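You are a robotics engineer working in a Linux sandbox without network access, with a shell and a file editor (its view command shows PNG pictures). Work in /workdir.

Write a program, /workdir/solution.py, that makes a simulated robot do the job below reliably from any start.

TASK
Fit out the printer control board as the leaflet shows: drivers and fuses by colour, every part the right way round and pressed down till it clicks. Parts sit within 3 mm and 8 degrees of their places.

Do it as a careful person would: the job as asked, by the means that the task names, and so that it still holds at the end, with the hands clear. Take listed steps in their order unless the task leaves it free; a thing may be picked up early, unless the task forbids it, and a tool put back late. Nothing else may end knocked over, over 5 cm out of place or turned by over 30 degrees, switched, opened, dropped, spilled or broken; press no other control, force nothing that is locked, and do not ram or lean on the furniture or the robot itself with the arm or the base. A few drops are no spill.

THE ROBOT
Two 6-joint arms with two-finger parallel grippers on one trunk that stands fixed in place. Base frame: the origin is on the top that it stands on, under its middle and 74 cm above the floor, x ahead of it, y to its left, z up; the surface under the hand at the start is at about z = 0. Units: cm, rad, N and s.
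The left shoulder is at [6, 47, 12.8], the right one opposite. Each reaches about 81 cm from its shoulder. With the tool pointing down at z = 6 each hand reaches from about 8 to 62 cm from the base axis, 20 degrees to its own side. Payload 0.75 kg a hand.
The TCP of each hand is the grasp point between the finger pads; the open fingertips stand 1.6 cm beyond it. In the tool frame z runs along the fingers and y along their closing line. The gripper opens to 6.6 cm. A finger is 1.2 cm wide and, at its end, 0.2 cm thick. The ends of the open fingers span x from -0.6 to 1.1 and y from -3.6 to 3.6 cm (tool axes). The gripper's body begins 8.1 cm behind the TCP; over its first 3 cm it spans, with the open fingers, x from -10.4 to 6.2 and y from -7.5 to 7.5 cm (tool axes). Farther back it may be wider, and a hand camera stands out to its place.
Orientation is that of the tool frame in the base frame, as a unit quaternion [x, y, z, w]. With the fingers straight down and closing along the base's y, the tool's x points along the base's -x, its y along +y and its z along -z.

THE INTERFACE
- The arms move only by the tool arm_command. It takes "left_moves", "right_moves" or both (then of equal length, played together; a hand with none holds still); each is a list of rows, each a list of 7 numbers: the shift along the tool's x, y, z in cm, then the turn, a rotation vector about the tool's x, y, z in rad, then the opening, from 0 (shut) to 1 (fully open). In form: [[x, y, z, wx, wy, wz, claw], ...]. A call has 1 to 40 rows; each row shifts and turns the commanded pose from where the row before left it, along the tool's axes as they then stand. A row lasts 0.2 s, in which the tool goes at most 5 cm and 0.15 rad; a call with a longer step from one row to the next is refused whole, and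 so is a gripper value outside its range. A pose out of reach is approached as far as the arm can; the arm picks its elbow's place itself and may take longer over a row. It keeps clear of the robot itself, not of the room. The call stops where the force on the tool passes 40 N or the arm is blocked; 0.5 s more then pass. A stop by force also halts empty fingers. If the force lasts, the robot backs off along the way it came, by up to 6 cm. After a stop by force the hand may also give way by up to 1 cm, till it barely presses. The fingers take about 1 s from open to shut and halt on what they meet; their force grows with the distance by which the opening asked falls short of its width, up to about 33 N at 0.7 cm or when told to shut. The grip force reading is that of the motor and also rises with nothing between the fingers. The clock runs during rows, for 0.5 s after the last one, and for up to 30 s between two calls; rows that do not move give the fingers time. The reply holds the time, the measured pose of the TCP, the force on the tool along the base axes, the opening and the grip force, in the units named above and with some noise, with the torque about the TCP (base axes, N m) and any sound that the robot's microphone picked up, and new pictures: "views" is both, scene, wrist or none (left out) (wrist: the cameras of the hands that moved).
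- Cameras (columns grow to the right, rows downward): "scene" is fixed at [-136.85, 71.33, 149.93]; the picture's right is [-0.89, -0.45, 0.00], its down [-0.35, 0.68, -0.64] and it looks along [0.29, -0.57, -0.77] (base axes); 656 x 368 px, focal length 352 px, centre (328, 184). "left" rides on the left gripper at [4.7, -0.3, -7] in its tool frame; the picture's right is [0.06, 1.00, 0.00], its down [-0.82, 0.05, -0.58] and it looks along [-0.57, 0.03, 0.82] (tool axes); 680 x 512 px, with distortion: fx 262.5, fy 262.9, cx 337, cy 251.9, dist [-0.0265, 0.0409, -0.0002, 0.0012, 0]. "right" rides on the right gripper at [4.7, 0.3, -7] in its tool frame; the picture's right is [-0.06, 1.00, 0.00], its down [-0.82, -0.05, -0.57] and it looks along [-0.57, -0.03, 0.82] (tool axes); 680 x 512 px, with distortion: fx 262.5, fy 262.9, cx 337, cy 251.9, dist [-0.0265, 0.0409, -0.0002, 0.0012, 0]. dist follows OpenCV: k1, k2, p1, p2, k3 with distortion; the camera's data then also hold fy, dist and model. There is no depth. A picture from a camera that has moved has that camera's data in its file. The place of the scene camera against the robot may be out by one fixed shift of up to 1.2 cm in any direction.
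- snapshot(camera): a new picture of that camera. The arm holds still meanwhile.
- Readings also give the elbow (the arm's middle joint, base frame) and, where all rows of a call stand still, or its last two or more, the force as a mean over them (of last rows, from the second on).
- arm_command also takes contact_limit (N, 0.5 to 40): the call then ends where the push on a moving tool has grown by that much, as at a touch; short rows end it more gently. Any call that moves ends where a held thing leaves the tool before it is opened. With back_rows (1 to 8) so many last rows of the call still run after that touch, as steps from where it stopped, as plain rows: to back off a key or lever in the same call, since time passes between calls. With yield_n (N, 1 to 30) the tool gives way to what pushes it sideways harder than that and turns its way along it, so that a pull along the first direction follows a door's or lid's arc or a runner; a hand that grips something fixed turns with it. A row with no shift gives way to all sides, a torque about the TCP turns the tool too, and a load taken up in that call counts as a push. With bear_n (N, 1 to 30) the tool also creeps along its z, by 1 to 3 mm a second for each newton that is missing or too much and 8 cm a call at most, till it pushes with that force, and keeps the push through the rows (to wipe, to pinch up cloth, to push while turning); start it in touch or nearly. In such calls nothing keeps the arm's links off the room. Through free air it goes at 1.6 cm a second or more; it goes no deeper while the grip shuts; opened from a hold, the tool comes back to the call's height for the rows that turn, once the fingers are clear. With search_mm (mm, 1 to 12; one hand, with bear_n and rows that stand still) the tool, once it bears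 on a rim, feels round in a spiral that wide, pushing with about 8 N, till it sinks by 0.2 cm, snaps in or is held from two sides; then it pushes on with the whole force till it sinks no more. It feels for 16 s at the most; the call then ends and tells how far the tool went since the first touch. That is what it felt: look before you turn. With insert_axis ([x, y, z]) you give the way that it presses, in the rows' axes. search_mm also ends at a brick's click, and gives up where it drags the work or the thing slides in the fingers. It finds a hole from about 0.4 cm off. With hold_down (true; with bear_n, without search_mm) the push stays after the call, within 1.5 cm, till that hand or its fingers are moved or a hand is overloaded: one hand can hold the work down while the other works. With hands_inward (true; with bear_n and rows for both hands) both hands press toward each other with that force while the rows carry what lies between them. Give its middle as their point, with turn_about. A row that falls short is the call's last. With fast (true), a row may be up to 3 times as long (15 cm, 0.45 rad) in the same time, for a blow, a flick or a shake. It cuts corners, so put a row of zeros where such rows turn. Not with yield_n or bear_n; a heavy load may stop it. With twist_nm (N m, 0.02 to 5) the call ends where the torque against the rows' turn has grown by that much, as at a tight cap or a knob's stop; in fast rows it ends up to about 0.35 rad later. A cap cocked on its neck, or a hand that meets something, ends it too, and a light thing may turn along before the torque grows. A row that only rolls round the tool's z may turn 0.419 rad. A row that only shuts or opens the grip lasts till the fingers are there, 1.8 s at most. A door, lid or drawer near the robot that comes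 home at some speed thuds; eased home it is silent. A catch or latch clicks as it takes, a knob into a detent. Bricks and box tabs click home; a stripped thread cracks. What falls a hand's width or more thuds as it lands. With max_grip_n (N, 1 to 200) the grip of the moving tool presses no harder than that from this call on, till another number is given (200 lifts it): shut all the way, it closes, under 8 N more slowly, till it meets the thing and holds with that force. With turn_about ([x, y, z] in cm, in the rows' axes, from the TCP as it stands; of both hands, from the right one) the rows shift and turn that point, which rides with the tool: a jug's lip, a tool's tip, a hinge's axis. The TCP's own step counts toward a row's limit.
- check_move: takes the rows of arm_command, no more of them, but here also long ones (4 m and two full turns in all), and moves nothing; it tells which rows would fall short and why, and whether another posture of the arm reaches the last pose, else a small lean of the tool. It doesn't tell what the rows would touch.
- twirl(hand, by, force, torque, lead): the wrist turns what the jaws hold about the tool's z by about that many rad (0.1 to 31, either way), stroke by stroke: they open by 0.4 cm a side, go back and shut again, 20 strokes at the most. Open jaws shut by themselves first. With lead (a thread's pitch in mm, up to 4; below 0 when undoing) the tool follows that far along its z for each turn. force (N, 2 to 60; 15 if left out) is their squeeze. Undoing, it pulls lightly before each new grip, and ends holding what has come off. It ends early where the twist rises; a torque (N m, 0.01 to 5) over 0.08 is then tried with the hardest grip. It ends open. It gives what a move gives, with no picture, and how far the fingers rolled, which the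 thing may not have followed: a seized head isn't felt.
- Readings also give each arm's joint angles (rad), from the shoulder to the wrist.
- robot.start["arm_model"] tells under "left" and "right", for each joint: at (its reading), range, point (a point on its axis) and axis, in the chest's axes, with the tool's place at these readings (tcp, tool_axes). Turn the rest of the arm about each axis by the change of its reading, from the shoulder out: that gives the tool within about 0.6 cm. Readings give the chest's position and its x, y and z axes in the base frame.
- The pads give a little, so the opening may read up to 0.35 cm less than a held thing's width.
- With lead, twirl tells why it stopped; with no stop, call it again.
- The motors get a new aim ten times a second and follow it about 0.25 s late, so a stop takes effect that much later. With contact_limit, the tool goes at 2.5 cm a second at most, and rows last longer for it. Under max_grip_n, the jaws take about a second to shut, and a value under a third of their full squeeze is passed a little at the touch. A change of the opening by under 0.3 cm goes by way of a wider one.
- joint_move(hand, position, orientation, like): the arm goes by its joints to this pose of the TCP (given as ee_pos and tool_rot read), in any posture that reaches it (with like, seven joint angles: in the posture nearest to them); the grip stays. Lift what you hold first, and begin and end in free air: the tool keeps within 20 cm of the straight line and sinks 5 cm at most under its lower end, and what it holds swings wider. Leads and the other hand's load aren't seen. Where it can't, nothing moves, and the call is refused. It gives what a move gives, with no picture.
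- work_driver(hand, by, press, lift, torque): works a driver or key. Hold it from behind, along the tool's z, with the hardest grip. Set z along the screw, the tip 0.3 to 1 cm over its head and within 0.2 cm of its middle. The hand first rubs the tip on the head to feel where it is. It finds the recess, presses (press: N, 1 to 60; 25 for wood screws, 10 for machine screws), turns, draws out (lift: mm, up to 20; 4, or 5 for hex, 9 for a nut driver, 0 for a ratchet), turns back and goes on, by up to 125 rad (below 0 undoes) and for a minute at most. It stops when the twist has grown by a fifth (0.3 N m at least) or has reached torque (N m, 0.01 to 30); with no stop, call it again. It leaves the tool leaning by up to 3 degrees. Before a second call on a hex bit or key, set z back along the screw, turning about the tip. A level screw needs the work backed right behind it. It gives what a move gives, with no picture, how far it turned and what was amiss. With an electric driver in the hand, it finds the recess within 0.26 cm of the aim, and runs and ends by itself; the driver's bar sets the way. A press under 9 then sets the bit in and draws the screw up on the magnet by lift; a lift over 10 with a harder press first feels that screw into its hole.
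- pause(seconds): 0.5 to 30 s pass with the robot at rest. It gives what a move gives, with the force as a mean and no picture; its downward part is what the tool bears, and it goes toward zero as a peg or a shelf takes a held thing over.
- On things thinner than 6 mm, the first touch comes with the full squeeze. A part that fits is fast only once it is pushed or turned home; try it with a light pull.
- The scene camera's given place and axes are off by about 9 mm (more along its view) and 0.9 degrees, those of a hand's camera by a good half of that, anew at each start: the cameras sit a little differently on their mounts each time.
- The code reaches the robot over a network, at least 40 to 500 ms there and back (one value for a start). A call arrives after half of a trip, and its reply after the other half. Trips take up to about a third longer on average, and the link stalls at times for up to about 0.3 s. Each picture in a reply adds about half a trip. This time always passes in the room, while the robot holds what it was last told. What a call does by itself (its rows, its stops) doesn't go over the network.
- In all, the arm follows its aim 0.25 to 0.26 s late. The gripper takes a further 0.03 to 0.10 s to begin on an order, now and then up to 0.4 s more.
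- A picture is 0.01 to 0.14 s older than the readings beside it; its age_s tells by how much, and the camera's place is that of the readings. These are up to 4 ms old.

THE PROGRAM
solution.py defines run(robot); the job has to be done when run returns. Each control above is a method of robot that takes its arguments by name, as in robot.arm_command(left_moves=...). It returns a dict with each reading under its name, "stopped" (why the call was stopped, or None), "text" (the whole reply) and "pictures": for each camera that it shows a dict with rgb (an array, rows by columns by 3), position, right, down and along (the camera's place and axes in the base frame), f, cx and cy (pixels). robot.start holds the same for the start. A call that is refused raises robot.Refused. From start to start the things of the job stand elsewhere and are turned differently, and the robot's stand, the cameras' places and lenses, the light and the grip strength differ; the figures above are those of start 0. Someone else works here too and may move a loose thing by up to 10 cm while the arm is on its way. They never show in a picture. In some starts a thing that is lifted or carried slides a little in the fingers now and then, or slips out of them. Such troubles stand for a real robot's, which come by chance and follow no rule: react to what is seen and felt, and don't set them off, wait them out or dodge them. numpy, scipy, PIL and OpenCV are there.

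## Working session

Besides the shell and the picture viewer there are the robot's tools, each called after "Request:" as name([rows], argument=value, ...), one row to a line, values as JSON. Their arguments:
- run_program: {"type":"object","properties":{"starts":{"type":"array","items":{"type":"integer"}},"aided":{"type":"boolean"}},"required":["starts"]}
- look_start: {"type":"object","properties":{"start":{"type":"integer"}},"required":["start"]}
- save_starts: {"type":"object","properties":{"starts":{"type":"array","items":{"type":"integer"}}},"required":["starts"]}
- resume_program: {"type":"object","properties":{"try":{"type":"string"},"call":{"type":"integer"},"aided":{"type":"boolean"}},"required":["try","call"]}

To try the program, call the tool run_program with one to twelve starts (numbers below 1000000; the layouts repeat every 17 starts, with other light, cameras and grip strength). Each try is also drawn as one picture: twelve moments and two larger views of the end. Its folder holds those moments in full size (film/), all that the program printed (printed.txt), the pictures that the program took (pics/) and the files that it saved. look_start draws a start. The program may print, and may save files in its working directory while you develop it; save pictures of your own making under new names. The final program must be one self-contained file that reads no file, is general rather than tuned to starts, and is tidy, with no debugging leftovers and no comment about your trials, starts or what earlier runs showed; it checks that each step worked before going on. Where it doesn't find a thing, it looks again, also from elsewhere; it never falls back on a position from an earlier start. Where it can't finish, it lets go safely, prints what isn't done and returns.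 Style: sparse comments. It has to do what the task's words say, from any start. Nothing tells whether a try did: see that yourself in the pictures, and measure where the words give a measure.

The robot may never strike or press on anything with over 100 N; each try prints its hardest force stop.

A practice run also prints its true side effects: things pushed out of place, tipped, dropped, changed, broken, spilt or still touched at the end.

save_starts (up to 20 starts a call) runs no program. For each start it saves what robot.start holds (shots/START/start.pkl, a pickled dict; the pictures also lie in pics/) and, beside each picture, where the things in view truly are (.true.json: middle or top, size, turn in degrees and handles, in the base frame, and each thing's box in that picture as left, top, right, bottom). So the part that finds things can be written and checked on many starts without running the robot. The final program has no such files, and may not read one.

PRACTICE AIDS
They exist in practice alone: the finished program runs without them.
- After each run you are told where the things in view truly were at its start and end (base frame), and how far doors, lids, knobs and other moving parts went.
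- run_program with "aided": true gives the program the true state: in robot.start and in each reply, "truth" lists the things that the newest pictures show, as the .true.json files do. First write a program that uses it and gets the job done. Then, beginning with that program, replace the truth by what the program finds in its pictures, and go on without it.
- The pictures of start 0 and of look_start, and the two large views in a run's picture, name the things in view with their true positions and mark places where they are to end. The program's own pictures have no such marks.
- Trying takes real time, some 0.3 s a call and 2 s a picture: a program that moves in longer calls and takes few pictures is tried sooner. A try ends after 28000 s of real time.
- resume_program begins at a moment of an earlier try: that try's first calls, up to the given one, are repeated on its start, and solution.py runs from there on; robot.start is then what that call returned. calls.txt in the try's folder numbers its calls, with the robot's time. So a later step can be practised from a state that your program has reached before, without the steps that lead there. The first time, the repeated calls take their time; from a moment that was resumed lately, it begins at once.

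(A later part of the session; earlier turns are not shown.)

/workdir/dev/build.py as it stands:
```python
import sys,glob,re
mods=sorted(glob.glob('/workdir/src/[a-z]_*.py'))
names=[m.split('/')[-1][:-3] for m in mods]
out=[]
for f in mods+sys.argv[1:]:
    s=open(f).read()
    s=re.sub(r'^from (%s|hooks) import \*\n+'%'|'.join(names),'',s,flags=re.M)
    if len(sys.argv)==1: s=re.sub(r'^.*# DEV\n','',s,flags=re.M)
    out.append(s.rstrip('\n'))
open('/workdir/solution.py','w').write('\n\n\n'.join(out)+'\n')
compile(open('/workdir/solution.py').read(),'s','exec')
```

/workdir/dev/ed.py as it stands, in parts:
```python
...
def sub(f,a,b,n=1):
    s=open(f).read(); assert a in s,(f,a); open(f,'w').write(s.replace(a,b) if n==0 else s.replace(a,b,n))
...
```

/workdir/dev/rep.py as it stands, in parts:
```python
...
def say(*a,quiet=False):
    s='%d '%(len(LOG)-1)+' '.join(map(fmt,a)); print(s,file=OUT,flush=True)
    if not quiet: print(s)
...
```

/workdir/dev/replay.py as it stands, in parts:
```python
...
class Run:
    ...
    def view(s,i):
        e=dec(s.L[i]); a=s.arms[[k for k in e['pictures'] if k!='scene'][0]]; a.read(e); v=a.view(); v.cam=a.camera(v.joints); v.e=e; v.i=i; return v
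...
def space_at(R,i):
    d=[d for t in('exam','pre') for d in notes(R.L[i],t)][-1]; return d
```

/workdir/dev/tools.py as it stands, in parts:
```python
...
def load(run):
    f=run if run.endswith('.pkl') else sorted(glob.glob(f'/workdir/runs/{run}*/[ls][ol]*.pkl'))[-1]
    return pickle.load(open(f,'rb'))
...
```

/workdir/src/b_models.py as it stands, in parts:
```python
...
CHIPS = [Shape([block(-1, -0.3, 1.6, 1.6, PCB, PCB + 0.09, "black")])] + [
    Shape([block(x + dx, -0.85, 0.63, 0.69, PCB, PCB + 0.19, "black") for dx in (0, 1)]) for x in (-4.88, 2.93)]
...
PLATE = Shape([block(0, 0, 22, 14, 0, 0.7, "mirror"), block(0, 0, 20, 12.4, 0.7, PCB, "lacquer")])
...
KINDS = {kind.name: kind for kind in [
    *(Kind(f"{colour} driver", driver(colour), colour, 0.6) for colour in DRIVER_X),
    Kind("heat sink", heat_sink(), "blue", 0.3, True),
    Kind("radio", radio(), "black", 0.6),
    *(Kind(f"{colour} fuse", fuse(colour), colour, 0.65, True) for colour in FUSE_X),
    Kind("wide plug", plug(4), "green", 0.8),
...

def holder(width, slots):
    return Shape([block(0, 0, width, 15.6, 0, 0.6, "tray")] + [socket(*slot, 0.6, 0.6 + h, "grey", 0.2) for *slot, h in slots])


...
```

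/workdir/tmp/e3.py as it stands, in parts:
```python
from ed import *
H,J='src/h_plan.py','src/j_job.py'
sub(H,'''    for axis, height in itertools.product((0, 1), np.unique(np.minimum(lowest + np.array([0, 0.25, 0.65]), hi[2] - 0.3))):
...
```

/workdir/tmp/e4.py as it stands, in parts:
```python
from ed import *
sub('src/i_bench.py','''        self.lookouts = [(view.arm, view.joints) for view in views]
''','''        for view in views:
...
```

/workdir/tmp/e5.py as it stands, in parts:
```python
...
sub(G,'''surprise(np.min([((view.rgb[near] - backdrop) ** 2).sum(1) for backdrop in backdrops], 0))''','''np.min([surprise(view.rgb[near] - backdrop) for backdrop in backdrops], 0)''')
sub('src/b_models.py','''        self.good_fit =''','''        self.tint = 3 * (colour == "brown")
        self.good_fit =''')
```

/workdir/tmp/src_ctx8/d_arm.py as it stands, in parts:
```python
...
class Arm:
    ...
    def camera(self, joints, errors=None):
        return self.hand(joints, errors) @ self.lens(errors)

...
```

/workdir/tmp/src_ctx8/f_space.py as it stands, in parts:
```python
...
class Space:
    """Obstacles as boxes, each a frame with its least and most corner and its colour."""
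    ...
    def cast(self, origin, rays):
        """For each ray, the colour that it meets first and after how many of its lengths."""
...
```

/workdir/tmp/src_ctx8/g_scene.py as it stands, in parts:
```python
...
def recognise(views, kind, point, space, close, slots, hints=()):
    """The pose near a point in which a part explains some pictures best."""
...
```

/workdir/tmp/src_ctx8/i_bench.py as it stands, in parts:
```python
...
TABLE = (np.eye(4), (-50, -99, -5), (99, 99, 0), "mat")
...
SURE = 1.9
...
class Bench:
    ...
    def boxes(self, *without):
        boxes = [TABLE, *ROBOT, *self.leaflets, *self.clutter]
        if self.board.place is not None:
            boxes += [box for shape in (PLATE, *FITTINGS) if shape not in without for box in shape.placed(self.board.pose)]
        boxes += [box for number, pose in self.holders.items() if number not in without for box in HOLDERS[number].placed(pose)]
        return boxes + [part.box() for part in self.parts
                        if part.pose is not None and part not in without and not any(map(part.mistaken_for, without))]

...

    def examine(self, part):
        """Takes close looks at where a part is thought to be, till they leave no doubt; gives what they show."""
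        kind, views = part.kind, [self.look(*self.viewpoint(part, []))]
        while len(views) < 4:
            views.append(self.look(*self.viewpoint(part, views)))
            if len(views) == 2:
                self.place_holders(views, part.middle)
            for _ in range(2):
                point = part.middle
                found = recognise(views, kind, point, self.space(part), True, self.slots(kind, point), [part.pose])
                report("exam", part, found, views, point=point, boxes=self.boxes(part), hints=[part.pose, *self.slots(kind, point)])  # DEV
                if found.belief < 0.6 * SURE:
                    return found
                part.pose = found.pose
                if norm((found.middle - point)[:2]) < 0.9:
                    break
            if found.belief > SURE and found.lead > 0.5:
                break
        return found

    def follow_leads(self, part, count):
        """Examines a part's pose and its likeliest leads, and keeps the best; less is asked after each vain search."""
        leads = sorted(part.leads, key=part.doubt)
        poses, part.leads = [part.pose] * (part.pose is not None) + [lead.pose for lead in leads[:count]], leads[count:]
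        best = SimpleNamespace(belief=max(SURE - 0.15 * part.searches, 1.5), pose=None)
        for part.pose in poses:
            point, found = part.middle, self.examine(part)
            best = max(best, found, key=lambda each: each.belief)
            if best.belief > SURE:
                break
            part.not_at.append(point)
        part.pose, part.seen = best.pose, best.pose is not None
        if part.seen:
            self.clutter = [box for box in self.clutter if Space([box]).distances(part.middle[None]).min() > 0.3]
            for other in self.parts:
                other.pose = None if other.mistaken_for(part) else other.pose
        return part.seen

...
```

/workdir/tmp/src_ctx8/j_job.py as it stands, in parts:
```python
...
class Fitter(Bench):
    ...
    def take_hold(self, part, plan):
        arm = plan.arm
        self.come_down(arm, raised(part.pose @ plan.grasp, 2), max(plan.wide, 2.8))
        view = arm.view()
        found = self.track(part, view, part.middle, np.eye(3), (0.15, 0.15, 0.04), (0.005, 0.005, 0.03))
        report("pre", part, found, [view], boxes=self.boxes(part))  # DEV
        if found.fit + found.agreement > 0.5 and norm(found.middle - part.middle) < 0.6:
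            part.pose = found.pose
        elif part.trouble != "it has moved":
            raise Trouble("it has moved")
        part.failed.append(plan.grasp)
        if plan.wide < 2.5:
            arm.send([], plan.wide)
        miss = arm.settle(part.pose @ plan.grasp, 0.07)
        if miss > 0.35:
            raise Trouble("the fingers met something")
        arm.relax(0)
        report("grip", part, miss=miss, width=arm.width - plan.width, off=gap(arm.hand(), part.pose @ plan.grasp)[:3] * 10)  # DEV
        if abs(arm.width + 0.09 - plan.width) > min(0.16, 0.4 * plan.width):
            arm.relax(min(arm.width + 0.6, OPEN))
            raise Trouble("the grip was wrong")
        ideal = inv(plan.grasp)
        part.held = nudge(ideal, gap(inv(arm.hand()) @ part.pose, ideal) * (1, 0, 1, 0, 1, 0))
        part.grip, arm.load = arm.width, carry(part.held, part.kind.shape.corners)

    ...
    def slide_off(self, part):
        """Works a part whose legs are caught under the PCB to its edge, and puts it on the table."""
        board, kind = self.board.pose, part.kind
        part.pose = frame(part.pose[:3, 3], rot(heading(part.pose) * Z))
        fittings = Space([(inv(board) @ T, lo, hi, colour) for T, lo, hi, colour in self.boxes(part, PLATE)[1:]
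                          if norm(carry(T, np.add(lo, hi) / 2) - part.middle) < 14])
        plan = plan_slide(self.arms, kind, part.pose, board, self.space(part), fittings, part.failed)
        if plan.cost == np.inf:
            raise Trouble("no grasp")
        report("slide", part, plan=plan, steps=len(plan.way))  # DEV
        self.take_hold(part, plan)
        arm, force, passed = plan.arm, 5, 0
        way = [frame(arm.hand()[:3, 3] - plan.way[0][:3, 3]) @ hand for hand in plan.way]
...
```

```bash
cd /workdir; grep -h -E "(slide|grip|TROUBLE) radio" runs/023_start29/out.txt runs/023_start22/out.txt | cut -c1-200; cat src/d_arm.py
```

```text
58 slide radio right 5.76 tip [-3.7 0.0 10.7] dir [-0.0 -0.0 -1.0] w 1.69 2.79 steps 66
66 grip radio miss 0.09 width -0.10 off [-0.5 0.0 -1.0]
178 grip radio miss 0.06 width -0.08 off [0.3 -0.3 -0.9]
29 slide radio left 17.65 tip [-3.7 0.0 10.7] dir [-0.0 -0.0 -1.0] w 1.69 2.79 steps 68
34 grip radio miss 0.05 width -0.08 off [0.2 -0.2 0.6]
54 TROUBLE radio it is stuck
61 slide radio left 12.88 tip [-3.7 0.0 10.7] dir [-0.0 -0.0 -1.0] w 1.28 2.38 steps 58
67 grip radio miss 0.04 width 0.22 off [0.3 -0.1 -0.6]
68 TROUBLE radio the grip was wrong
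74 slide radio left 13.55 tip [-3.7 0.0 10.7] dir [-0.0 -0.0 -1.0] w 1.28 2.38 steps 58
81 grip radio miss 0.03 width 0.21 off [0.2 -0.4 -0.5]
82 TROUBLE radio the grip was wrong
85 slide radio left 16.51 tip [-3.7 0.0 10.7] dir [-0.0 -0.0 -1.0] w 1.28 2.38 steps 58
91 grip radio miss 0.03 width 0.21 off [0.3 0.1 -0.6]
92 TROUBLE radio the grip was wrong
97 slide radio left 14.11 tip [-3.7 0.0 10.7] dir [-0.0 -0.0 -1.0] w 1.28 2.38 steps 56
104 grip radio miss 0.06 width 0.21 off [0.2 -0.4 -0.3]
105 TROUBLE radio the grip was wrong
108 slide radio left 16.18 tip [-3.7 0.0 11.6] dir [-0.0 -0.0 -1.0] w 1.28 2.38 steps 58
116 grip radio miss 0.07 width 0.20 off [0.1 0.1 -1.2]
117 TROUBLE radio the grip was wrong
123 slide radio left 15.58 tip [-3.7 0.0 10.7] dir [-0.0 -0.0 -1.0] w 1.28 2.38 steps 57
129 grip radio miss 0.02 width 0.17 off [0.3 0.0 -0.2]
130 TROUBLE radio the grip was wrong
from c_fit import *

# ---------------------------------------------------------------- the arms
# A hand's frame has the tool's axes and lies between the fingertips.

UPPER_ARM, CRANK, FOREARM, WRIST = np.hypot(5.955, 30), np.arctan2(5.955, 30), 30.0, 19.98
LIMITS = np.array([(-2.9, 2.9), (-1.7, 1.17), (0.5, 3.0), (-2.0, 2.0), (0.3, 2.13), (-2.98, 2.98)])
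TIPS = frame((0.37, 0, 1.58))
DOWN = np.diag([-1.0, 1, -1])
OPEN = 6.6
STIFFNESS = np.array([7000, 33000, 30000, 7500, 7500, 2000])
SHAKE = np.array([0, 0, 0, -1, 1, -1]) / 1000
LEVERS = np.array([1, 1, 0.4, 2, 2, 2])
# How far the readings may be out: six joint offsets, the camera's shift and turn, the sag of two joints.
SPREAD = np.r_[np.array([1.2, 0.8, 0.8, 2.6, 1.6, 2.4]) * DEG, 0.33, 0.33, 0.5, [0.007] * 5]
# A finger's sections: distance from the tip, least and most x, least and most y from the pad.
FINGER = np.array([(0, -0.485, 0.485, 0, 0.18), (2.5, -1.385, 0.985, 0.25, 1.265), (5, -2.35, 1.7, 0.5, 2.4),
                   (8, -3.6, 3.6, 0.8, 3.6)])


def facing(yaw, lean=0.0):
    """A hand that points down, its camera looking toward yaw; leaning raises the camera's side."""
    return rot(yaw * Z) @ rot(lean * Y) @ DOWN


def finger(width, side, backs):
    sections = np.array([np.interp(backs, FINGER[:, 0], column) for column in FINGER.T]).T
    return np.array([[(x, side * (width / 2 + y), -back) for x in (x0, x1) for y in (y0, y1)]
                     for back, x0, x1, y0, y1 in sections])


def slopes_of(function, x):
    here = function(x)
    return np.array([(function(x + 1e-5 * step) - here) / 1e-5 for step in np.eye(len(x))]).T


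def eased(count):
    return (1 - np.cos(np.linspace(0, np.pi, int(count) + 1)[1:])) / 2


class Arm:
    def __init__(self, robot, side):
        self.robot, self.side = robot, side
        self.sign = sign = 1 if side == "left" else -1
        self.mirror, self.shoulder = np.array([-sign, 1, 1, -sign, 1, -sign]), np.array([6, 47 * sign, 12.8])
        self.errors, self.guess, self.certainty = np.zeros(14), np.zeros(14), np.diag(SPREAD ** -2)
        self.gain, self.blur = np.ones(3, np.float32), 1.0
        self.aim, self.way, self.bias = None, np.zeros(6), np.zeros(6)
        self.opening, self.load = OPEN, np.zeros((0, 3))
        self.sound, self.latches, self.pops = None, 0, []
        self.read(robot.start)
        picture = robot.start["pictures"][side]
        axes = Rotation.from_matrix(np.array([picture[key] for key in ("right", "down", "along")]).T)
        self.mount = inv(self.hand()) @ frame(picture["position"], axes.as_matrix())

    def tool(self, joints):
        q1, q2, q3, q4, q5, q6 = joints * self.mirror
        base = rot(q1 * Z)
        forearm = base @ rot((q2 + q3) * Y)
        R = forearm @ rot(q4 * Z) @ rot(q5 * Y) @ rot(q6 * Z)
        elbow = self.shoulder + UPPER_ARM * base @ (np.sin(q2 + CRANK), 0, np.cos(q2 + CRANK))
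        return frame(elbow + FOREARM * forearm[:, 2] + WRIST * R[:, 2], R)

    @staticmethod
    def offsets(joints, errors):
        upper, fore = np.sin(joints[1] + CRANK), np.sin(joints[1] + joints[2])
        return errors[:6] + (0, errors[12] * (0.6 * upper + 0.4 * fore), errors[13] * fore, 0, 0, 0)

    def hand(self, joints=None, errors=None):
        joints, errors = self.joints if joints is None else joints, self.errors if errors is None else errors
        return self.tool(joints + self.offsets(joints, errors)) @ TIPS

    def lens(self, errors=None):
        errors = self.errors if errors is None else errors
        return self.mount @ frame(errors[6:9], rot(errors[9:12]))

    def camera(self, joints, errors=None):
        return self.hand(joints, errors) @ self.lens(errors)

    def reach(self, hand, spare=0.0):
        """The joint readings that put the hand there, or None."""
        tool = hand @ inv(TIPS)
        wrist = tool[:3, 3] - WRIST * tool[:3, 2] - self.shoulder
        cosine = (wrist @ wrist - UPPER_ARM ** 2 - FOREARM ** 2) / (2 * UPPER_ARM * FOREARM)
        bend, q1 = np.arccos(np.clip(cosine, -1, 1)), np.arctan2(wrist[1], wrist[0])
        upper = np.arctan2(norm(wrist[:2]), wrist[2]) - np.arctan2(np.sin(bend), UPPER_ARM / FOREARM + np.cos(bend))
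        R = (rot(q1 * Z) @ rot((upper + bend) * Y)).T @ tool[:3, :3]
        joints = self.mirror * (q1, upper - CRANK, bend + CRANK, np.arctan2(R[1, 2], R[0, 2]),
                                np.arccos(np.clip(R[2, 2], -1, 1)), np.arctan2(R[2, 1], -R[2, 0]))
        joints = joints - self.offsets(joints, self.errors)
        return joints if (LIMITS[:, 0] + spare < joints).all() and (joints < LIMITS[:, 1] - spare).all() else None

    def jacobian(self, point):
        ride = inv(self.hand()) @ frame(point)
        return slopes_of(lambda joints: gap(self.hand(joints) @ ride, frame(point)), self.joints)

    def read(self, reply):
        self.reply, self.width = reply, reply[self.side + "_width"]
        self.force = np.array(reply[self.side + "_force"])  # DEV
        joints = np.delete(reply[self.side + "_joint angles"], 2)
        tool = frame(reply[self.side + "_ee_pos"], Rotation.from_quat(reply[self.side + "_tool_rot"]).as_matrix())
        J = slopes_of(lambda q: gap(self.tool(q), tool), joints)
        noise = np.diag([100.0, 100, 100, 1, 1, 1])
        self.joints = joints + J.T @ np.linalg.solve(J @ J.T + noise, gap(tool, self.tool(joints)))
        for self.sound in re.findall("snap|click|pop", str(reply.get("heard"))):
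            say("heard", self.sound, quiet=True)  # DEV
            self.latches += 1 if self.clicked else -1
            self.pops += [] if self.clicked else [self.hand()[:3, 3]]

    @property
    def clicked(self):
        return self.sound in ("snap", "click")

    @staticmethod
    def friction(joints):
        """The middle and half width of the band by which each joint may stay behind its aim."""
        out = np.sin(joints[1] + CRANK)
        return np.array([[0.3, -11.5 - 15.8 * out, -6, 1.5, -1, -0.4], [2.6, 9 + 7.8 * out, 5.3, 2.7, 3.3, 2]]) / 1000

    def jump(self, joints):
        """Goes by the joints; unlike rows, this leaves no doubt about the motors' aim."""
        self.aim, self.bias = joints + self.friction(joints)[0], np.zeros(6)
        tool = self.tool(self.aim)
        try:
            self.read(self.robot.joint_move(hand=self.side, position=tool[:3, 3].tolist(),
                                            orientation=Rotation.from_matrix(tool[:3, :3]).as_quat().tolist(),
                                            like=np.insert(self.aim, 2, 0).tolist()))
        except self.robot.Refused:
            say("jump refused")  # DEV
            self.aim = self.joints + self.friction(self.joints)[0]
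        self.learn(False)

    def learn(self, sliding):
        middle, half = self.friction(self.joints)
        lag = self.aim - self.joints - middle
        self.way = np.where(sliding, self.way, np.clip((lag - self.bias) / half, -1, 1))
        self.bias = np.clip(lag - self.way * half, -0.012, 0.012)

    def send(self, aims, opening=None, views="none"):
        """Takes the motors' aim through a list; tells why the arm stopped early, if it did."""
        self.opening = self.opening if opening is None else opening
        rows = []
        for aim in aims:
            step = inv(self.tool(self.aim)) @ self.tool(aim)
            count = int(max(norm(step[:3, 3]) / 4.95, norm(rotvec(step)) / 0.149)) + 1
            turn, self.aim = rotvec(step) / count, aim
            rows += [[*rot(-k * turn) @ step[:3, 3] / count, *turn] for k in range(count)]
        rows = [[*map(float, row), float(self.opening / OPEN)] for row in rows + [[0] * 6]]
        while rows:
            now, rows = rows[:40], rows[40:]
            self.read(self.robot.arm_command(**{self.side + "_moves": now}, views="none" if rows else views))
            if stopped := self.reply["stopped"]:
                say("STOP", stopped[:90], self.force)  # DEV
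                self.jump(self.joints)
                return stopped
        return None

    def follow(self, path, opening=None, views="none"):
        """Takes the joints through a list of readings, aiming as far ahead as their friction needs."""
        start = last = self.joints
        aims = []
        for joints in path:
            (middle, half), moving = self.friction(joints), abs(joints - last) > 2e-4
            self.way, last = np.where(moving, np.sign(joints - last), self.way), np.where(moving, joints, last)
            self.bias = self.bias * (abs(joints - start) < 0.06)
            aims.append(joints + middle + self.bias + self.way * half)
        stopped = self.send(aims, opening, views)
        if not stopped:
            self.learn((self.joints - start) * self.way > 1e-3)
        return stopped

    def guide(self, point, shift, shakes):
        """Lowers a point of the hand by the shoulder and steers it (x, y, z, yaw) by the wrist, shaken free of friction."""
        used, step = [1, 3, 4, 5], np.zeros(6)
        step[used] = np.linalg.solve(self.jacobian(point)[np.ix_((0, 1, 2, 5), used)], shift)
        way = self.way * (1, 0, 1, 0, 0, 0) + (0, 1, 0, 0, 0, 0)
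        start, self.way = self.aim + (way - self.way) * self.friction(self.joints)[1], way
        parts = np.minimum(np.arange(1, len(shakes) + 1) / (len(shakes) - 1), 1)
        stopped = self.send([start + part * step + shake * SHAKE for part, shake in zip(parts, shakes)])
        self.learn(not stopped)
        return stopped

    def push(self, joints, point, force, offsets=(0,)):
        """Bears on something with a force while the motors' aim goes through some offsets."""
        (middle, half), J = self.friction(joints), self.jacobian(point)
        way = np.tanh(20 * np.linalg.solve(J, np.r_[force, 0, 0, 0]))
        aim = joints + middle + 0.7 * way * half + force @ J[:3] / STIFFNESS
        stopped = self.send([aim + offset for offset in offsets])
        self.bias = np.zeros(6)
        return stopped

    def relax(self, opening=None, views="none"):
        """Takes all push out of the joints, and then moves the fingers."""
        self.way, self.bias = np.zeros((2, 6))
        return self.send([self.joints + self.friction(self.joints)[0]], opening, views)

    def line(self, goal, start=None, stride=1.5):
        """The joint readings along a straight way of the hand, as far as it is in reach."""
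        start = self.hand() if start is None else start
        way = gap(goal, start)
        count = 1 + 1.6 * max(norm(way[:3]) / stride, norm(way[3:]) / 0.12)
        path = [self.reach(nudge(start, way * part), -0.02) for part in eased(count)]
        return list(itertools.takewhile(lambda joints: joints is not None, path))

    def sweep(self, stops):
        """The joint readings, a row apart, along even turns of the joints from stop to stop."""
        fine = np.vstack([stops[0], *(np.linspace(a, b, 9)[1:] for a, b in zip(stops, stops[1:]))])
        tools = [self.tool(joints) for joints in fine]
        ways = [gap(a, b) for a, b in zip(tools, tools[1:])]
        rows = np.cumsum([0] + [max(norm(way[:3]) / 3.6, norm(way[3:]) / 0.125, 1e-6) for way in ways])
        count = int(rows[-1]) + 4
        pace = np.minimum(np.minimum(0.4 * np.arange(1, count + 1), 0.12 * np.arange(count, 0, -1) ** 1.8), 1)
        return list(np.array([np.interp(np.cumsum(pace) / pace.sum() * rows[-1], rows, joint) for joint in fine.T]).T)

    def trim(self, goal):
        """The small step toward a pose that is surest, given that a joint which turns back has play."""
        J, miss = self.jacobian(goal[:3, 3]) * LEVERS[:, None], gap(goal, self.hand()) * LEVERS
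        play, options = self.friction(self.joints)[1], []
        for used in map(np.array, itertools.product((0, 1), repeat=6)):
            step = np.linalg.solve((J * used).T @ (J * used) + 0.5 * np.eye(6), (J * used).T @ miss)
            doubt = used * (3e-4 + 0.2 * play * abs(np.sign(step) - self.way))
            options.append((((miss - J @ step) ** 2).sum() + ((J * doubt) ** 2).sum(), step))
        return self.joints + min(options, key=lambda option: option[0])[1]

    def settle(self, goal, tolerance):
        """Goes straight to a pose in free air and corrects what friction leaves; tells how far off it ends."""
        stopped = self.follow(self.line(goal, stride=0.8))
        for left in range(3, -1, -1):
            miss = norm(gap(goal, self.hand()) * LEVERS)
            note("settle", miss=gap(goal, self.hand()), left=left, bias=self.bias, way=self.way)  # DEV
            if stopped or miss < tolerance or not left:
                return miss
            stopped = self.follow([self.trim(goal)])

    def view(self):
        pictures = self.reply["pictures"] or self.robot.snapshot(camera=self.side)["pictures"]
        view = View(pictures[self.side])
        view.index = note("view", side=self.side, joints=self.joints, width=self.width)  # DEV
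        view.arm, view.joints, view.opening = self, self.joints, self.width
        return self.develop(view)

    def develop(self, view):
        view.rgb *= self.gain
        view.blur, view.clear, view.camera = self.blur, view.inside.copy(), self.camera(view.joints)
        for side, (backs, margin) in itertools.product((-1, 1), (((0, 2.5), 2), ((2.5, 5), 4), ((5, 8), 6))):
            view.blank(view.clear, carry(inv(self.lens()), finger(view.opening, side, backs).reshape(-1, 3)), margin)
        return view

    def learn_camera(self, views):
        """Takes the colour cast from the mat, and the blur and the camera's place from the open fingers."""
        pixels = np.vstack([smooth(view.rgb, 2)[:240:4, ::4].reshape(-1, 3) for view in views]) + 1
        red, blue = np.log(pixels[:, ::2] / pixels[:, 1:2]).T
        mat = pixels[(-0.3 < red) & (red < -0.05) & (-0.2 < blue) & (blue < 0.1) & (red + blue < -0.1)]
        self.gain = MAT / np.median(mat[mat[:, 1] > 0.7 * np.percentile(mat[:, 1], 80)], 0)
        green = np.sort([view.rgb[..., 1] for view in views], 0)[-2] * self.gain[1]
        calm, square = cv2.medianBlur(green, 5), np.ones((9, 9))
        light = np.maximum(smooth(cv2.dilate(calm, square), 1), 90)
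        dark = np.minimum(smooth(cv2.erode(calm, square), 1), 45)
        shade = (green - dark) / (light - dark)
        fine = cv2.resize(shade, None, fx=3, fy=3, interpolation=cv2.INTER_CUBIC)
        labels = cv2.connectedComponents((fine < 0.5).astype(np.uint8))[1]
        fingers = (np.isin(labels, labels[len(labels) * 2 // 3]) & (labels > 0)).astype(np.uint8)
        inner, outer = (cv2.distanceTransform(mask, cv2.DIST_L2, 0) for mask in (fingers, 1 - fingers))
        distance = smooth(np.where(fingers, 0.5 - inner, outer - 0.5).astype(np.float32) / 3, 3)
        outline = []
        for tip, root in (finger(OPEN, side, (0, 2.5)) for side in (-1, 1)):
            for a, b, count in ((tip[3], root[3], 14), (tip[2], tip[0], 10), (tip[0], root[0], 14)):
                outline += list(np.linspace(a, b, count)[1:-1])

        def drawn(errors):
            return views[0].project(carry(inv(self.lens(errors)), np.array(outline))).T[::-1]

        def misses(errors):
            return map_coordinates(distance, 3 * drawn(errors) + 1, float, 1, "nearest") / 0.5

        for turn in range(16):
            prior = np.diag(SPREAD ** -2 * np.r_[[1] * 9, [1e4 if turn < 8 else 1] * 3, 1, 1])
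            miss, J = misses(self.errors), slopes_of(misses, self.errors)
            weighted = J.T / np.sqrt(1 + miss ** 2)
            self.certainty = weighted @ J + prior
            self.errors = self.errors - np.linalg.solve(self.certainty, weighted @ miss + prior @ self.errors)
        self.guess = self.errors
        steepness = np.median(map_coordinates(3 * np.hypot(*np.gradient(fine)), 3 * drawn(self.errors) + 1, order=1))
        self.blur = float(np.clip(0.4 / steepness, 0.6, 2))
        for view in views:
            self.develop(view)
```

```bash
cat /tmp/bash_jobs.1000/bbc68115748d/stdout /tmp/bash_jobs.1000/bbc68115748d/stderr
```

```text
purple driver 59 B [2.3 2.4 2.4 2.4 2.4] ratio []
   false 
red driver 35 B [2.5 2.5 2.5 2.6 2.6] ratio [0.73 0.73 0.7  0.7  0.69]
   false 
yellow driver 52 B [2.4 2.6 2.7 2.7 2.7] ratio []
   false 
pink driver 52 B [2.3 2.4 2.4 2.6 2.7] ratio []
   false 
heat sink 73 B [1.2 2.3 2.5 2.6 2.6] ratio [0.52 0.46 0.45 0.43 0.42]
   false 
radio 21 B [1.9 2.2 2.4 2.5 2.6] ratio [0.71 0.35 0.34 0.19 0.17]
   false 30:75 B2.5 r1.6@28,-20 30:53 B2.5 r1.4@28,-20 30:35 B2.5 r1.3@28,-20 30:39 B2.4 r1.4@28,-20 30:83 B2.2 r1.5@28,-20 30:61 B2.1 r1.4@28,-20 30:97 B1.9 r1.2@28,-21
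brown fuse 45 B [1.5 1.8 2.5 2.5 2.5] ratio [0.23 0.16 0.15 0.12 0.  ]
   false 28:46 B2.0 r9.0@38,-5 28:70 B1.8 r7.5@36,-8 25:133 B1.8 r6.4@35,2 28:40 B1.8 r9.7@38,-5 28:94 B1.7 r7.4@36,-8 25:140 B1.7 r11.5@35,2 28:88 B1.7 r7.5@36,-8 21:1470 B1.7 r-0.2@19,6 21:1463 B1.7 r2.1@19,6 21:1475 B1.6 r2.5@19,6 21:1485 B1.6 r2.6@19,6 21:1490 B1.6 r2.5@19,6 25:30 B1.5 r20.7@37,3 21:1423 B1.5 r1.2@19,5 25:65 B1.5 r11.7@37,4 25:98 B1.4 r196.9@35,1 25:119 B1.4 r9.8@35,2 21:1480 B1.3 r3.9@19,6
red fuse 29 B [2.4 2.4 2.5 2.5 2.5] ratio [0.6  0.58 0.57 0.54 0.52]
   false 22:133 B2.7 r1.5@46,2 28:35 B2.6 r1.7@40,10
blue fuse 44 B [1.6 1.7 1.9 2.1 2.1] ratio [0.64 0.62 0.57 0.57 0.54]
   false 
wide plug 28 B [1.2 2.3 2.5 2.6 2.6] ratio [0.6  0.6  0.49 0.43 0.4 ]
   false 34:1406 B1.2 r1.2@38,25
narrow plug 33 B [2.1 2.2 2.6 2.6 2.6] ratio [0.64 0.61 0.43 0.41 0.4 ]
   false 18:152 B2.2 r2.8@41,-7 18:204 B2.2 r3.0@42,-8 18:131 B2.0 r3.9@41,-7 26:1813 B2.0 r0.5@33,31 18:183 B2.0 r3.9@41,-7 26:2225 B1.9 r0.3@33,31 18:194 B1.9 r3.6@41,-7 22:173 B1.8 r3.6@46,-21 34:1496 B1.8 r0.5@39,26 18:142 B1.7 r3.9@41,-7 34:1585 B1.7 r0.6@39,26 34:1573 B1.7 r0.4@39,26 34:1561 B1.7 r0.5@39,26 34:1547 B1.6 r0.5@39,25 34:1553 B1.5 r0.5@39,25 34:1632 B1.5 r0.4@13,-9 21:1961 B1.4 r0.4@39,30 18:93 B1.4 r5.1@41,-19 18:88 B1.3 r0.8@32,30 34:1626 B1.2 r0.7@13,-9
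relay 32 B [2.7 2.8 2.9 2.9 2.9] ratio [0.28 0.27 0.25 0.25 0.21]
   false 
stick 9 B [2.9 3.8 3.8 3.8 3.8] ratio []
   false 
card 50 B [1.  1.  1.  1.2 1.3] ratio [67.24 51.04 24.95 15.45  4.75]
   false 

real	14m26.295s
user	28m35.504s
sys	0m1.296s
```

```bash
cd /workdir; cat > tmp/e.py <<'E'
from ed import *
sub('src/b_models.py','''def holder(width, slots):''','''RIVALS = {"brown fuse": "relay", "red fuse": "red driver", "blue fuse": "heat sink", "narrow plug": "wide plug", "radio": "card"}


def holder(width, slots):''')
sub('src/b_models.py',''']}


RIVALS''',''']}
RIVALS''')
sub('src/i_bench.py','''    def examine(self, part):''','''    def outdone(self, part, found, views):
        """Whether a larger part of a like colour explains the same pixels better."""
        if part.kind.name not in RIVALS:
            return False
        kind = KINDS[RIVALS[part.kind.name]]
        rival = recognise(views, kind, found.middle, self.space(part), True, [])
        space = Space([TABLE, (rival.pose, kind.shape.lo - 0.3, kind.shape.hi + 0.3, kind.colour)])
        eyes = [view.camera[:3, 3] for view in views]
        say("rival", rival.score / found.score, [space.cast(eye, (found.middle - eye)[None])[0][0] for eye in eyes], quiet=True)  # DEV
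        return rival.score > found.score and all(space.cast(eye, (found.middle - eye)[None])[0] == kind.colour for eye in eyes)

    def examine(self, part):''')
sub('src/i_bench.py','''                if found.belief < 0.6 * SURE:
                    return found
''','''                if found.belief < 0.6 * SURE or self.outdone(part, found, views):
                    return SimpleNamespace(belief=0)
''')
sub('src/i_bench.py','max(SURE - 0.15 * part.searches, 1.5)','max(SURE - 0.25 * part.searches, 1.4)')
sub('src/j_job.py','self.boxes(part, PLATE)[1:]','self.boxes(part, PLATE, *CHIPS)[1:]')
sub('src/j_job.py','''        if abs(arm.width + 0.09 - plan.width) > min(0.16, 0.4 * plan.width):
''','''        width, widest = arm.width + 0.09, abs(plan.grasp[:3, 1]) @ part.kind.shape.size
        if max(plan.width - width, width - widest) > min(0.16, 0.4 * plan.width):
''')
E
./py tmp/e.py; cat dev/t_slide.py; grep -n "def give_up" -A8 dev/*.py
cat > tmp/w10.py <<'E'
from replay import *
from i_bench import *
out=pickle.load(open('tmp/rival.pkl','rb')); last=None
for r,i,k,there,ok,B,s,rv,mid,*_ in out:
    if not ok and B>1.3 and rv and rv[0][1]>s:
        if r!=last: R=Run(r); last=r
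        d=space_at(R,i); vs=[R.view(j) for j in d['views']]; kind=KINDS[RIVALS[k]]
        rival=recognise(vs,kind,mid,Space(d['boxes']),True,[])
        space = Space([TABLE, (rival.pose, kind.shape.lo - 0.3, kind.shape.hi + 0.3, kind.colour)])
        print(r[-2:],i,k[:3],[int(space.cast(v.camera[:3,3],(mid-v.camera[:3,3])[None])[0][0]!='mat') for v in vs],end='; ')
E
./py tmp/w10.py
```

```text
from t_plan import *
for n in map(int,sys.argv[1].split(',')):
    F=make(n); B=F.board.pose
    for p in F.parts:
        if p.pose is not None and F.stuck(p):
            t0=time.process_time()
            fit=Space([(inv(B)@T,lo,hi,c) for T,lo,hi,c in F.boxes(p,PLATE)[1:] if norm(carry(T,np.add(lo,hi)/2)-p.middle)<14])
            pl=plan_slide(F.arms,p.kind,p.pose,B,F.space(p),fit,[])
            print(n,'SLIDE %s %.1f'%(p.name,pl.cost)+(' %s w%.1f tip%s n%d %s turn %.0f'%(pl.arm.side,pl.width,pl.grasp[:3,3]*10,len(pl.way),'->'.join(str((inv(B)@w)[:2,3]) for w in pl.way[::12]+pl.way[-1:]),gap(pl.way[-1],pl.way[0])[5]/DEG) if pl.cost<np.inf else '')+' %.0fs;'%(time.process_time()-t0))
            p.pose=None
dev/rep.py:30:def give_up(part):
dev/rep.py-31-    TRIES[part]=TRIES.get(part,0)+1
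dev/rep.py-32-    return TRIES[part]>7 or part.searches>1
dev/rep.py-33-run=recorded(run)
21 1423 bro [1, 1]; 21 1463 bro [1, 1]; 21 1475 bro [1, 1]; 21 1485 bro [1, 1]; 21 1490 bro [1, 1]; 18 93 nar [1, 1]; 18 131 nar [1, 1]; 18 142 nar [1, 1]; 18 152 nar [1, 1]; 18 183 nar [1, 1]; 18 194 nar [1, 1]; 18 204 nar [1, 1]; 22 133 red [1, 1]; 22 173 nar [1, 1]; 25 30 bro [1, 1]; 25 65 bro [1, 1]; 25 98 bro [1, 1]; 25 119 bro [1, 1]; 25 133 bro [1, 1]; 25 140 bro [1, 1]; 28 35 red [1, 1]; 28 40 bro [1, 1]; 28 46 bro [1, 1]; 28 70 bro [1, 1]; 28 88 bro [1, 1]; 28 94 bro [1, 1]; 30 35 rad [1, 1]; 30 39 rad [1, 1]; 30 53 rad [1, 1]; 30 61 rad [1, 1]; 30 75 rad [1, 1]; 30 83 rad [1, 1]; 30 97 rad [1, 1]; 
```

```bash
cd /workdir; sed -i 's/F.boxes(p,PLATE)/F.boxes(p,PLATE,*CHIPS)/' dev/t_slide.py; sed -i 's/part.searches>1/part.searches>2/; s/TRIES\[part\]>7/TRIES[part]>8/' dev/rep.py; (./py dev/t_slide.py 0,1,2,5 > tmp/a.txt &  ./py dev/t_slide.py 7,8,12,15,16 > tmp/b.txt; wait); cat tmp/a.txt tmp/b.txt | cut -c1-330; cat dev/hooks.py | head -70
```

```text
0 SLIDE blue fuse 3.9 right w1.9 tip[ 0.   0.  14.8] n37 [ 6.8 -1.8]->[ 8.2 -1.5]->[ 9.7 -1.4]->[11.2 -1.4]->[11.2 -1.4] turn -15 3s;
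1 SLIDE pink driver 4.0 left w1.5 tip[0.  0.  8.3] n6 [-10.6  -2.4]->[-11.2  -2.4] turn 0 1s;
2 SLIDE blue fuse 4.7 right w1.9 tip[ 0.   0.  14.8] n74 [-2.8  1.6]->[-2.5  0.1]->[-1.3 -1.2]->[-0.8 -2.7]->[-0.8 -4.2]->[-0.8 -5.7]->[-0.8 -7.2]->[-0.8 -7.3] turn 30 3s;
5 SLIDE radio 4.0 left w1.7 tip[-3.7  0.  10.7] n64 [-4.3 -0.3]->[-5.7 -1.6]->[-7. -2.]->[-8.5 -2. ]->[-10.  -2.]->[-11.5  -2. ]->[-11.8  -2. ] turn -60 5s;
5 SLIDE blue fuse 4.1 right w1.9 tip[ 0.   0.  14.8] n44 [ 6.1 -2.2]->[ 6.8 -3.5]->[ 6.9 -5. ]->[ 6.9 -6.5]->[ 6.9 -7.3] turn -15 2s;
5 SLIDE relay 1.9 right w1.5 tip[ 0.   0.  15.9] n11 [ 2.5 -6.1]->[ 2.5 -7.4] turn 0 7s;
7 SLIDE blue fuse 5.8 right w1.9 tip[ 0.   0.  14.8] n31 [ 4.2 -3.9]->[ 4.6 -5. ]->[ 4.6 -6.5]->[ 4.6 -7.3] turn -30 1s;
8 SLIDE brown fuse 5.8 right w1.9 tip[ 0.   0.  14.8] n34 [-0.7  3.5]->[-0.9  4.9]->[-0.9  6.2]->[-0.9  7. ] turn 60 3s;
12 SLIDE radio 4.1 right w1.7 tip[-3.7  0.  10.7] n63 [3.8 0.4]->[4.9 1.6]->[6.4 1.7]->[7.9 1.8]->[9.4 1.9]->[10.9  1.9]->[11.1  1.9] turn -30 5s;
15 SLIDE brown fuse 2.7 right w1.9 tip[ 0.   0.  10.8] n9 [10.   0.1]->[11.   0.1] turn 0 4s;
15 SLIDE blue fuse 5.1 right w1.9 tip[ 0.   0.  14.8] n24 [ 7.4 -4.7]->[ 6.9 -5.9]->[ 6.9 -7.3] turn 15 1s;
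16 SLIDE relay 1.8 right w2.0 tip[ 0.   0.  15.9] n8 [10.5 -1.4]->[11.3 -1.4] turn 0 6s;
import pickle, time, traceback
np.set_printoptions(precision=2, suppress=True, linewidth=200)
LOG = []
T0, LIMIT = time.time(), 3300


def note(tag, **data):
    LOG[-1].setdefault("notes", []).append((tag, data))
    return len(LOG) - 1


def pack(reply):
    e = dict(reply)
    e["pictures"] = {k: dict(v, rgb=cv2.imencode('.jpg', np.asarray(v['rgb'])[..., ::-1], [1, 95, cv2.IMWRITE_JPEG_SAMPLING_FACTOR, cv2.IMWRITE_JPEG_SAMPLING_FACTOR_444])[1]) for k, v in reply.get("pictures", {}).items()}
    return e


class Recorder:
    def __init__(self, robot):
        self.robot, self.start, self.Refused = robot, robot.start, robot.Refused
        LOG.append(dict(pack(robot.start), call="start", args={}))

    def __getattr__(self, name):
        def call(**args):
            t = time.time()
            if t - T0 > LIMIT: raise TimeoutError("watchdog")
            reply = getattr(self.robot, name)(**args)
            LOG.append(dict(pack(reply), call=name, args=args, real=time.time() - t))
            return reply
        return call


def recorded(job):
    def run(robot):
        t, c = time.time(), time.process_time()
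        try:
            job(Recorder(robot))
        except Exception:
            print(traceback.format_exc()[-900:])
        finally:
            pickle.dump(LOG, open("log.pkl", "wb"))
            print("calls", len(LOG), "pics", sum(len(e["pictures"]) for e in LOG), "real %.0f cpu %.0f" % (time.time() - t, time.process_time() - c))
    return run
```

```bash
cd /workdir; ./py dev/build.py dev/hooks.py dev/rep.py dev/only.py; ./py dev/lint.py
```

```text
unused {'__getattr__'}
attrs? {'append', 'update'}
lines 2176 longest 4285
```

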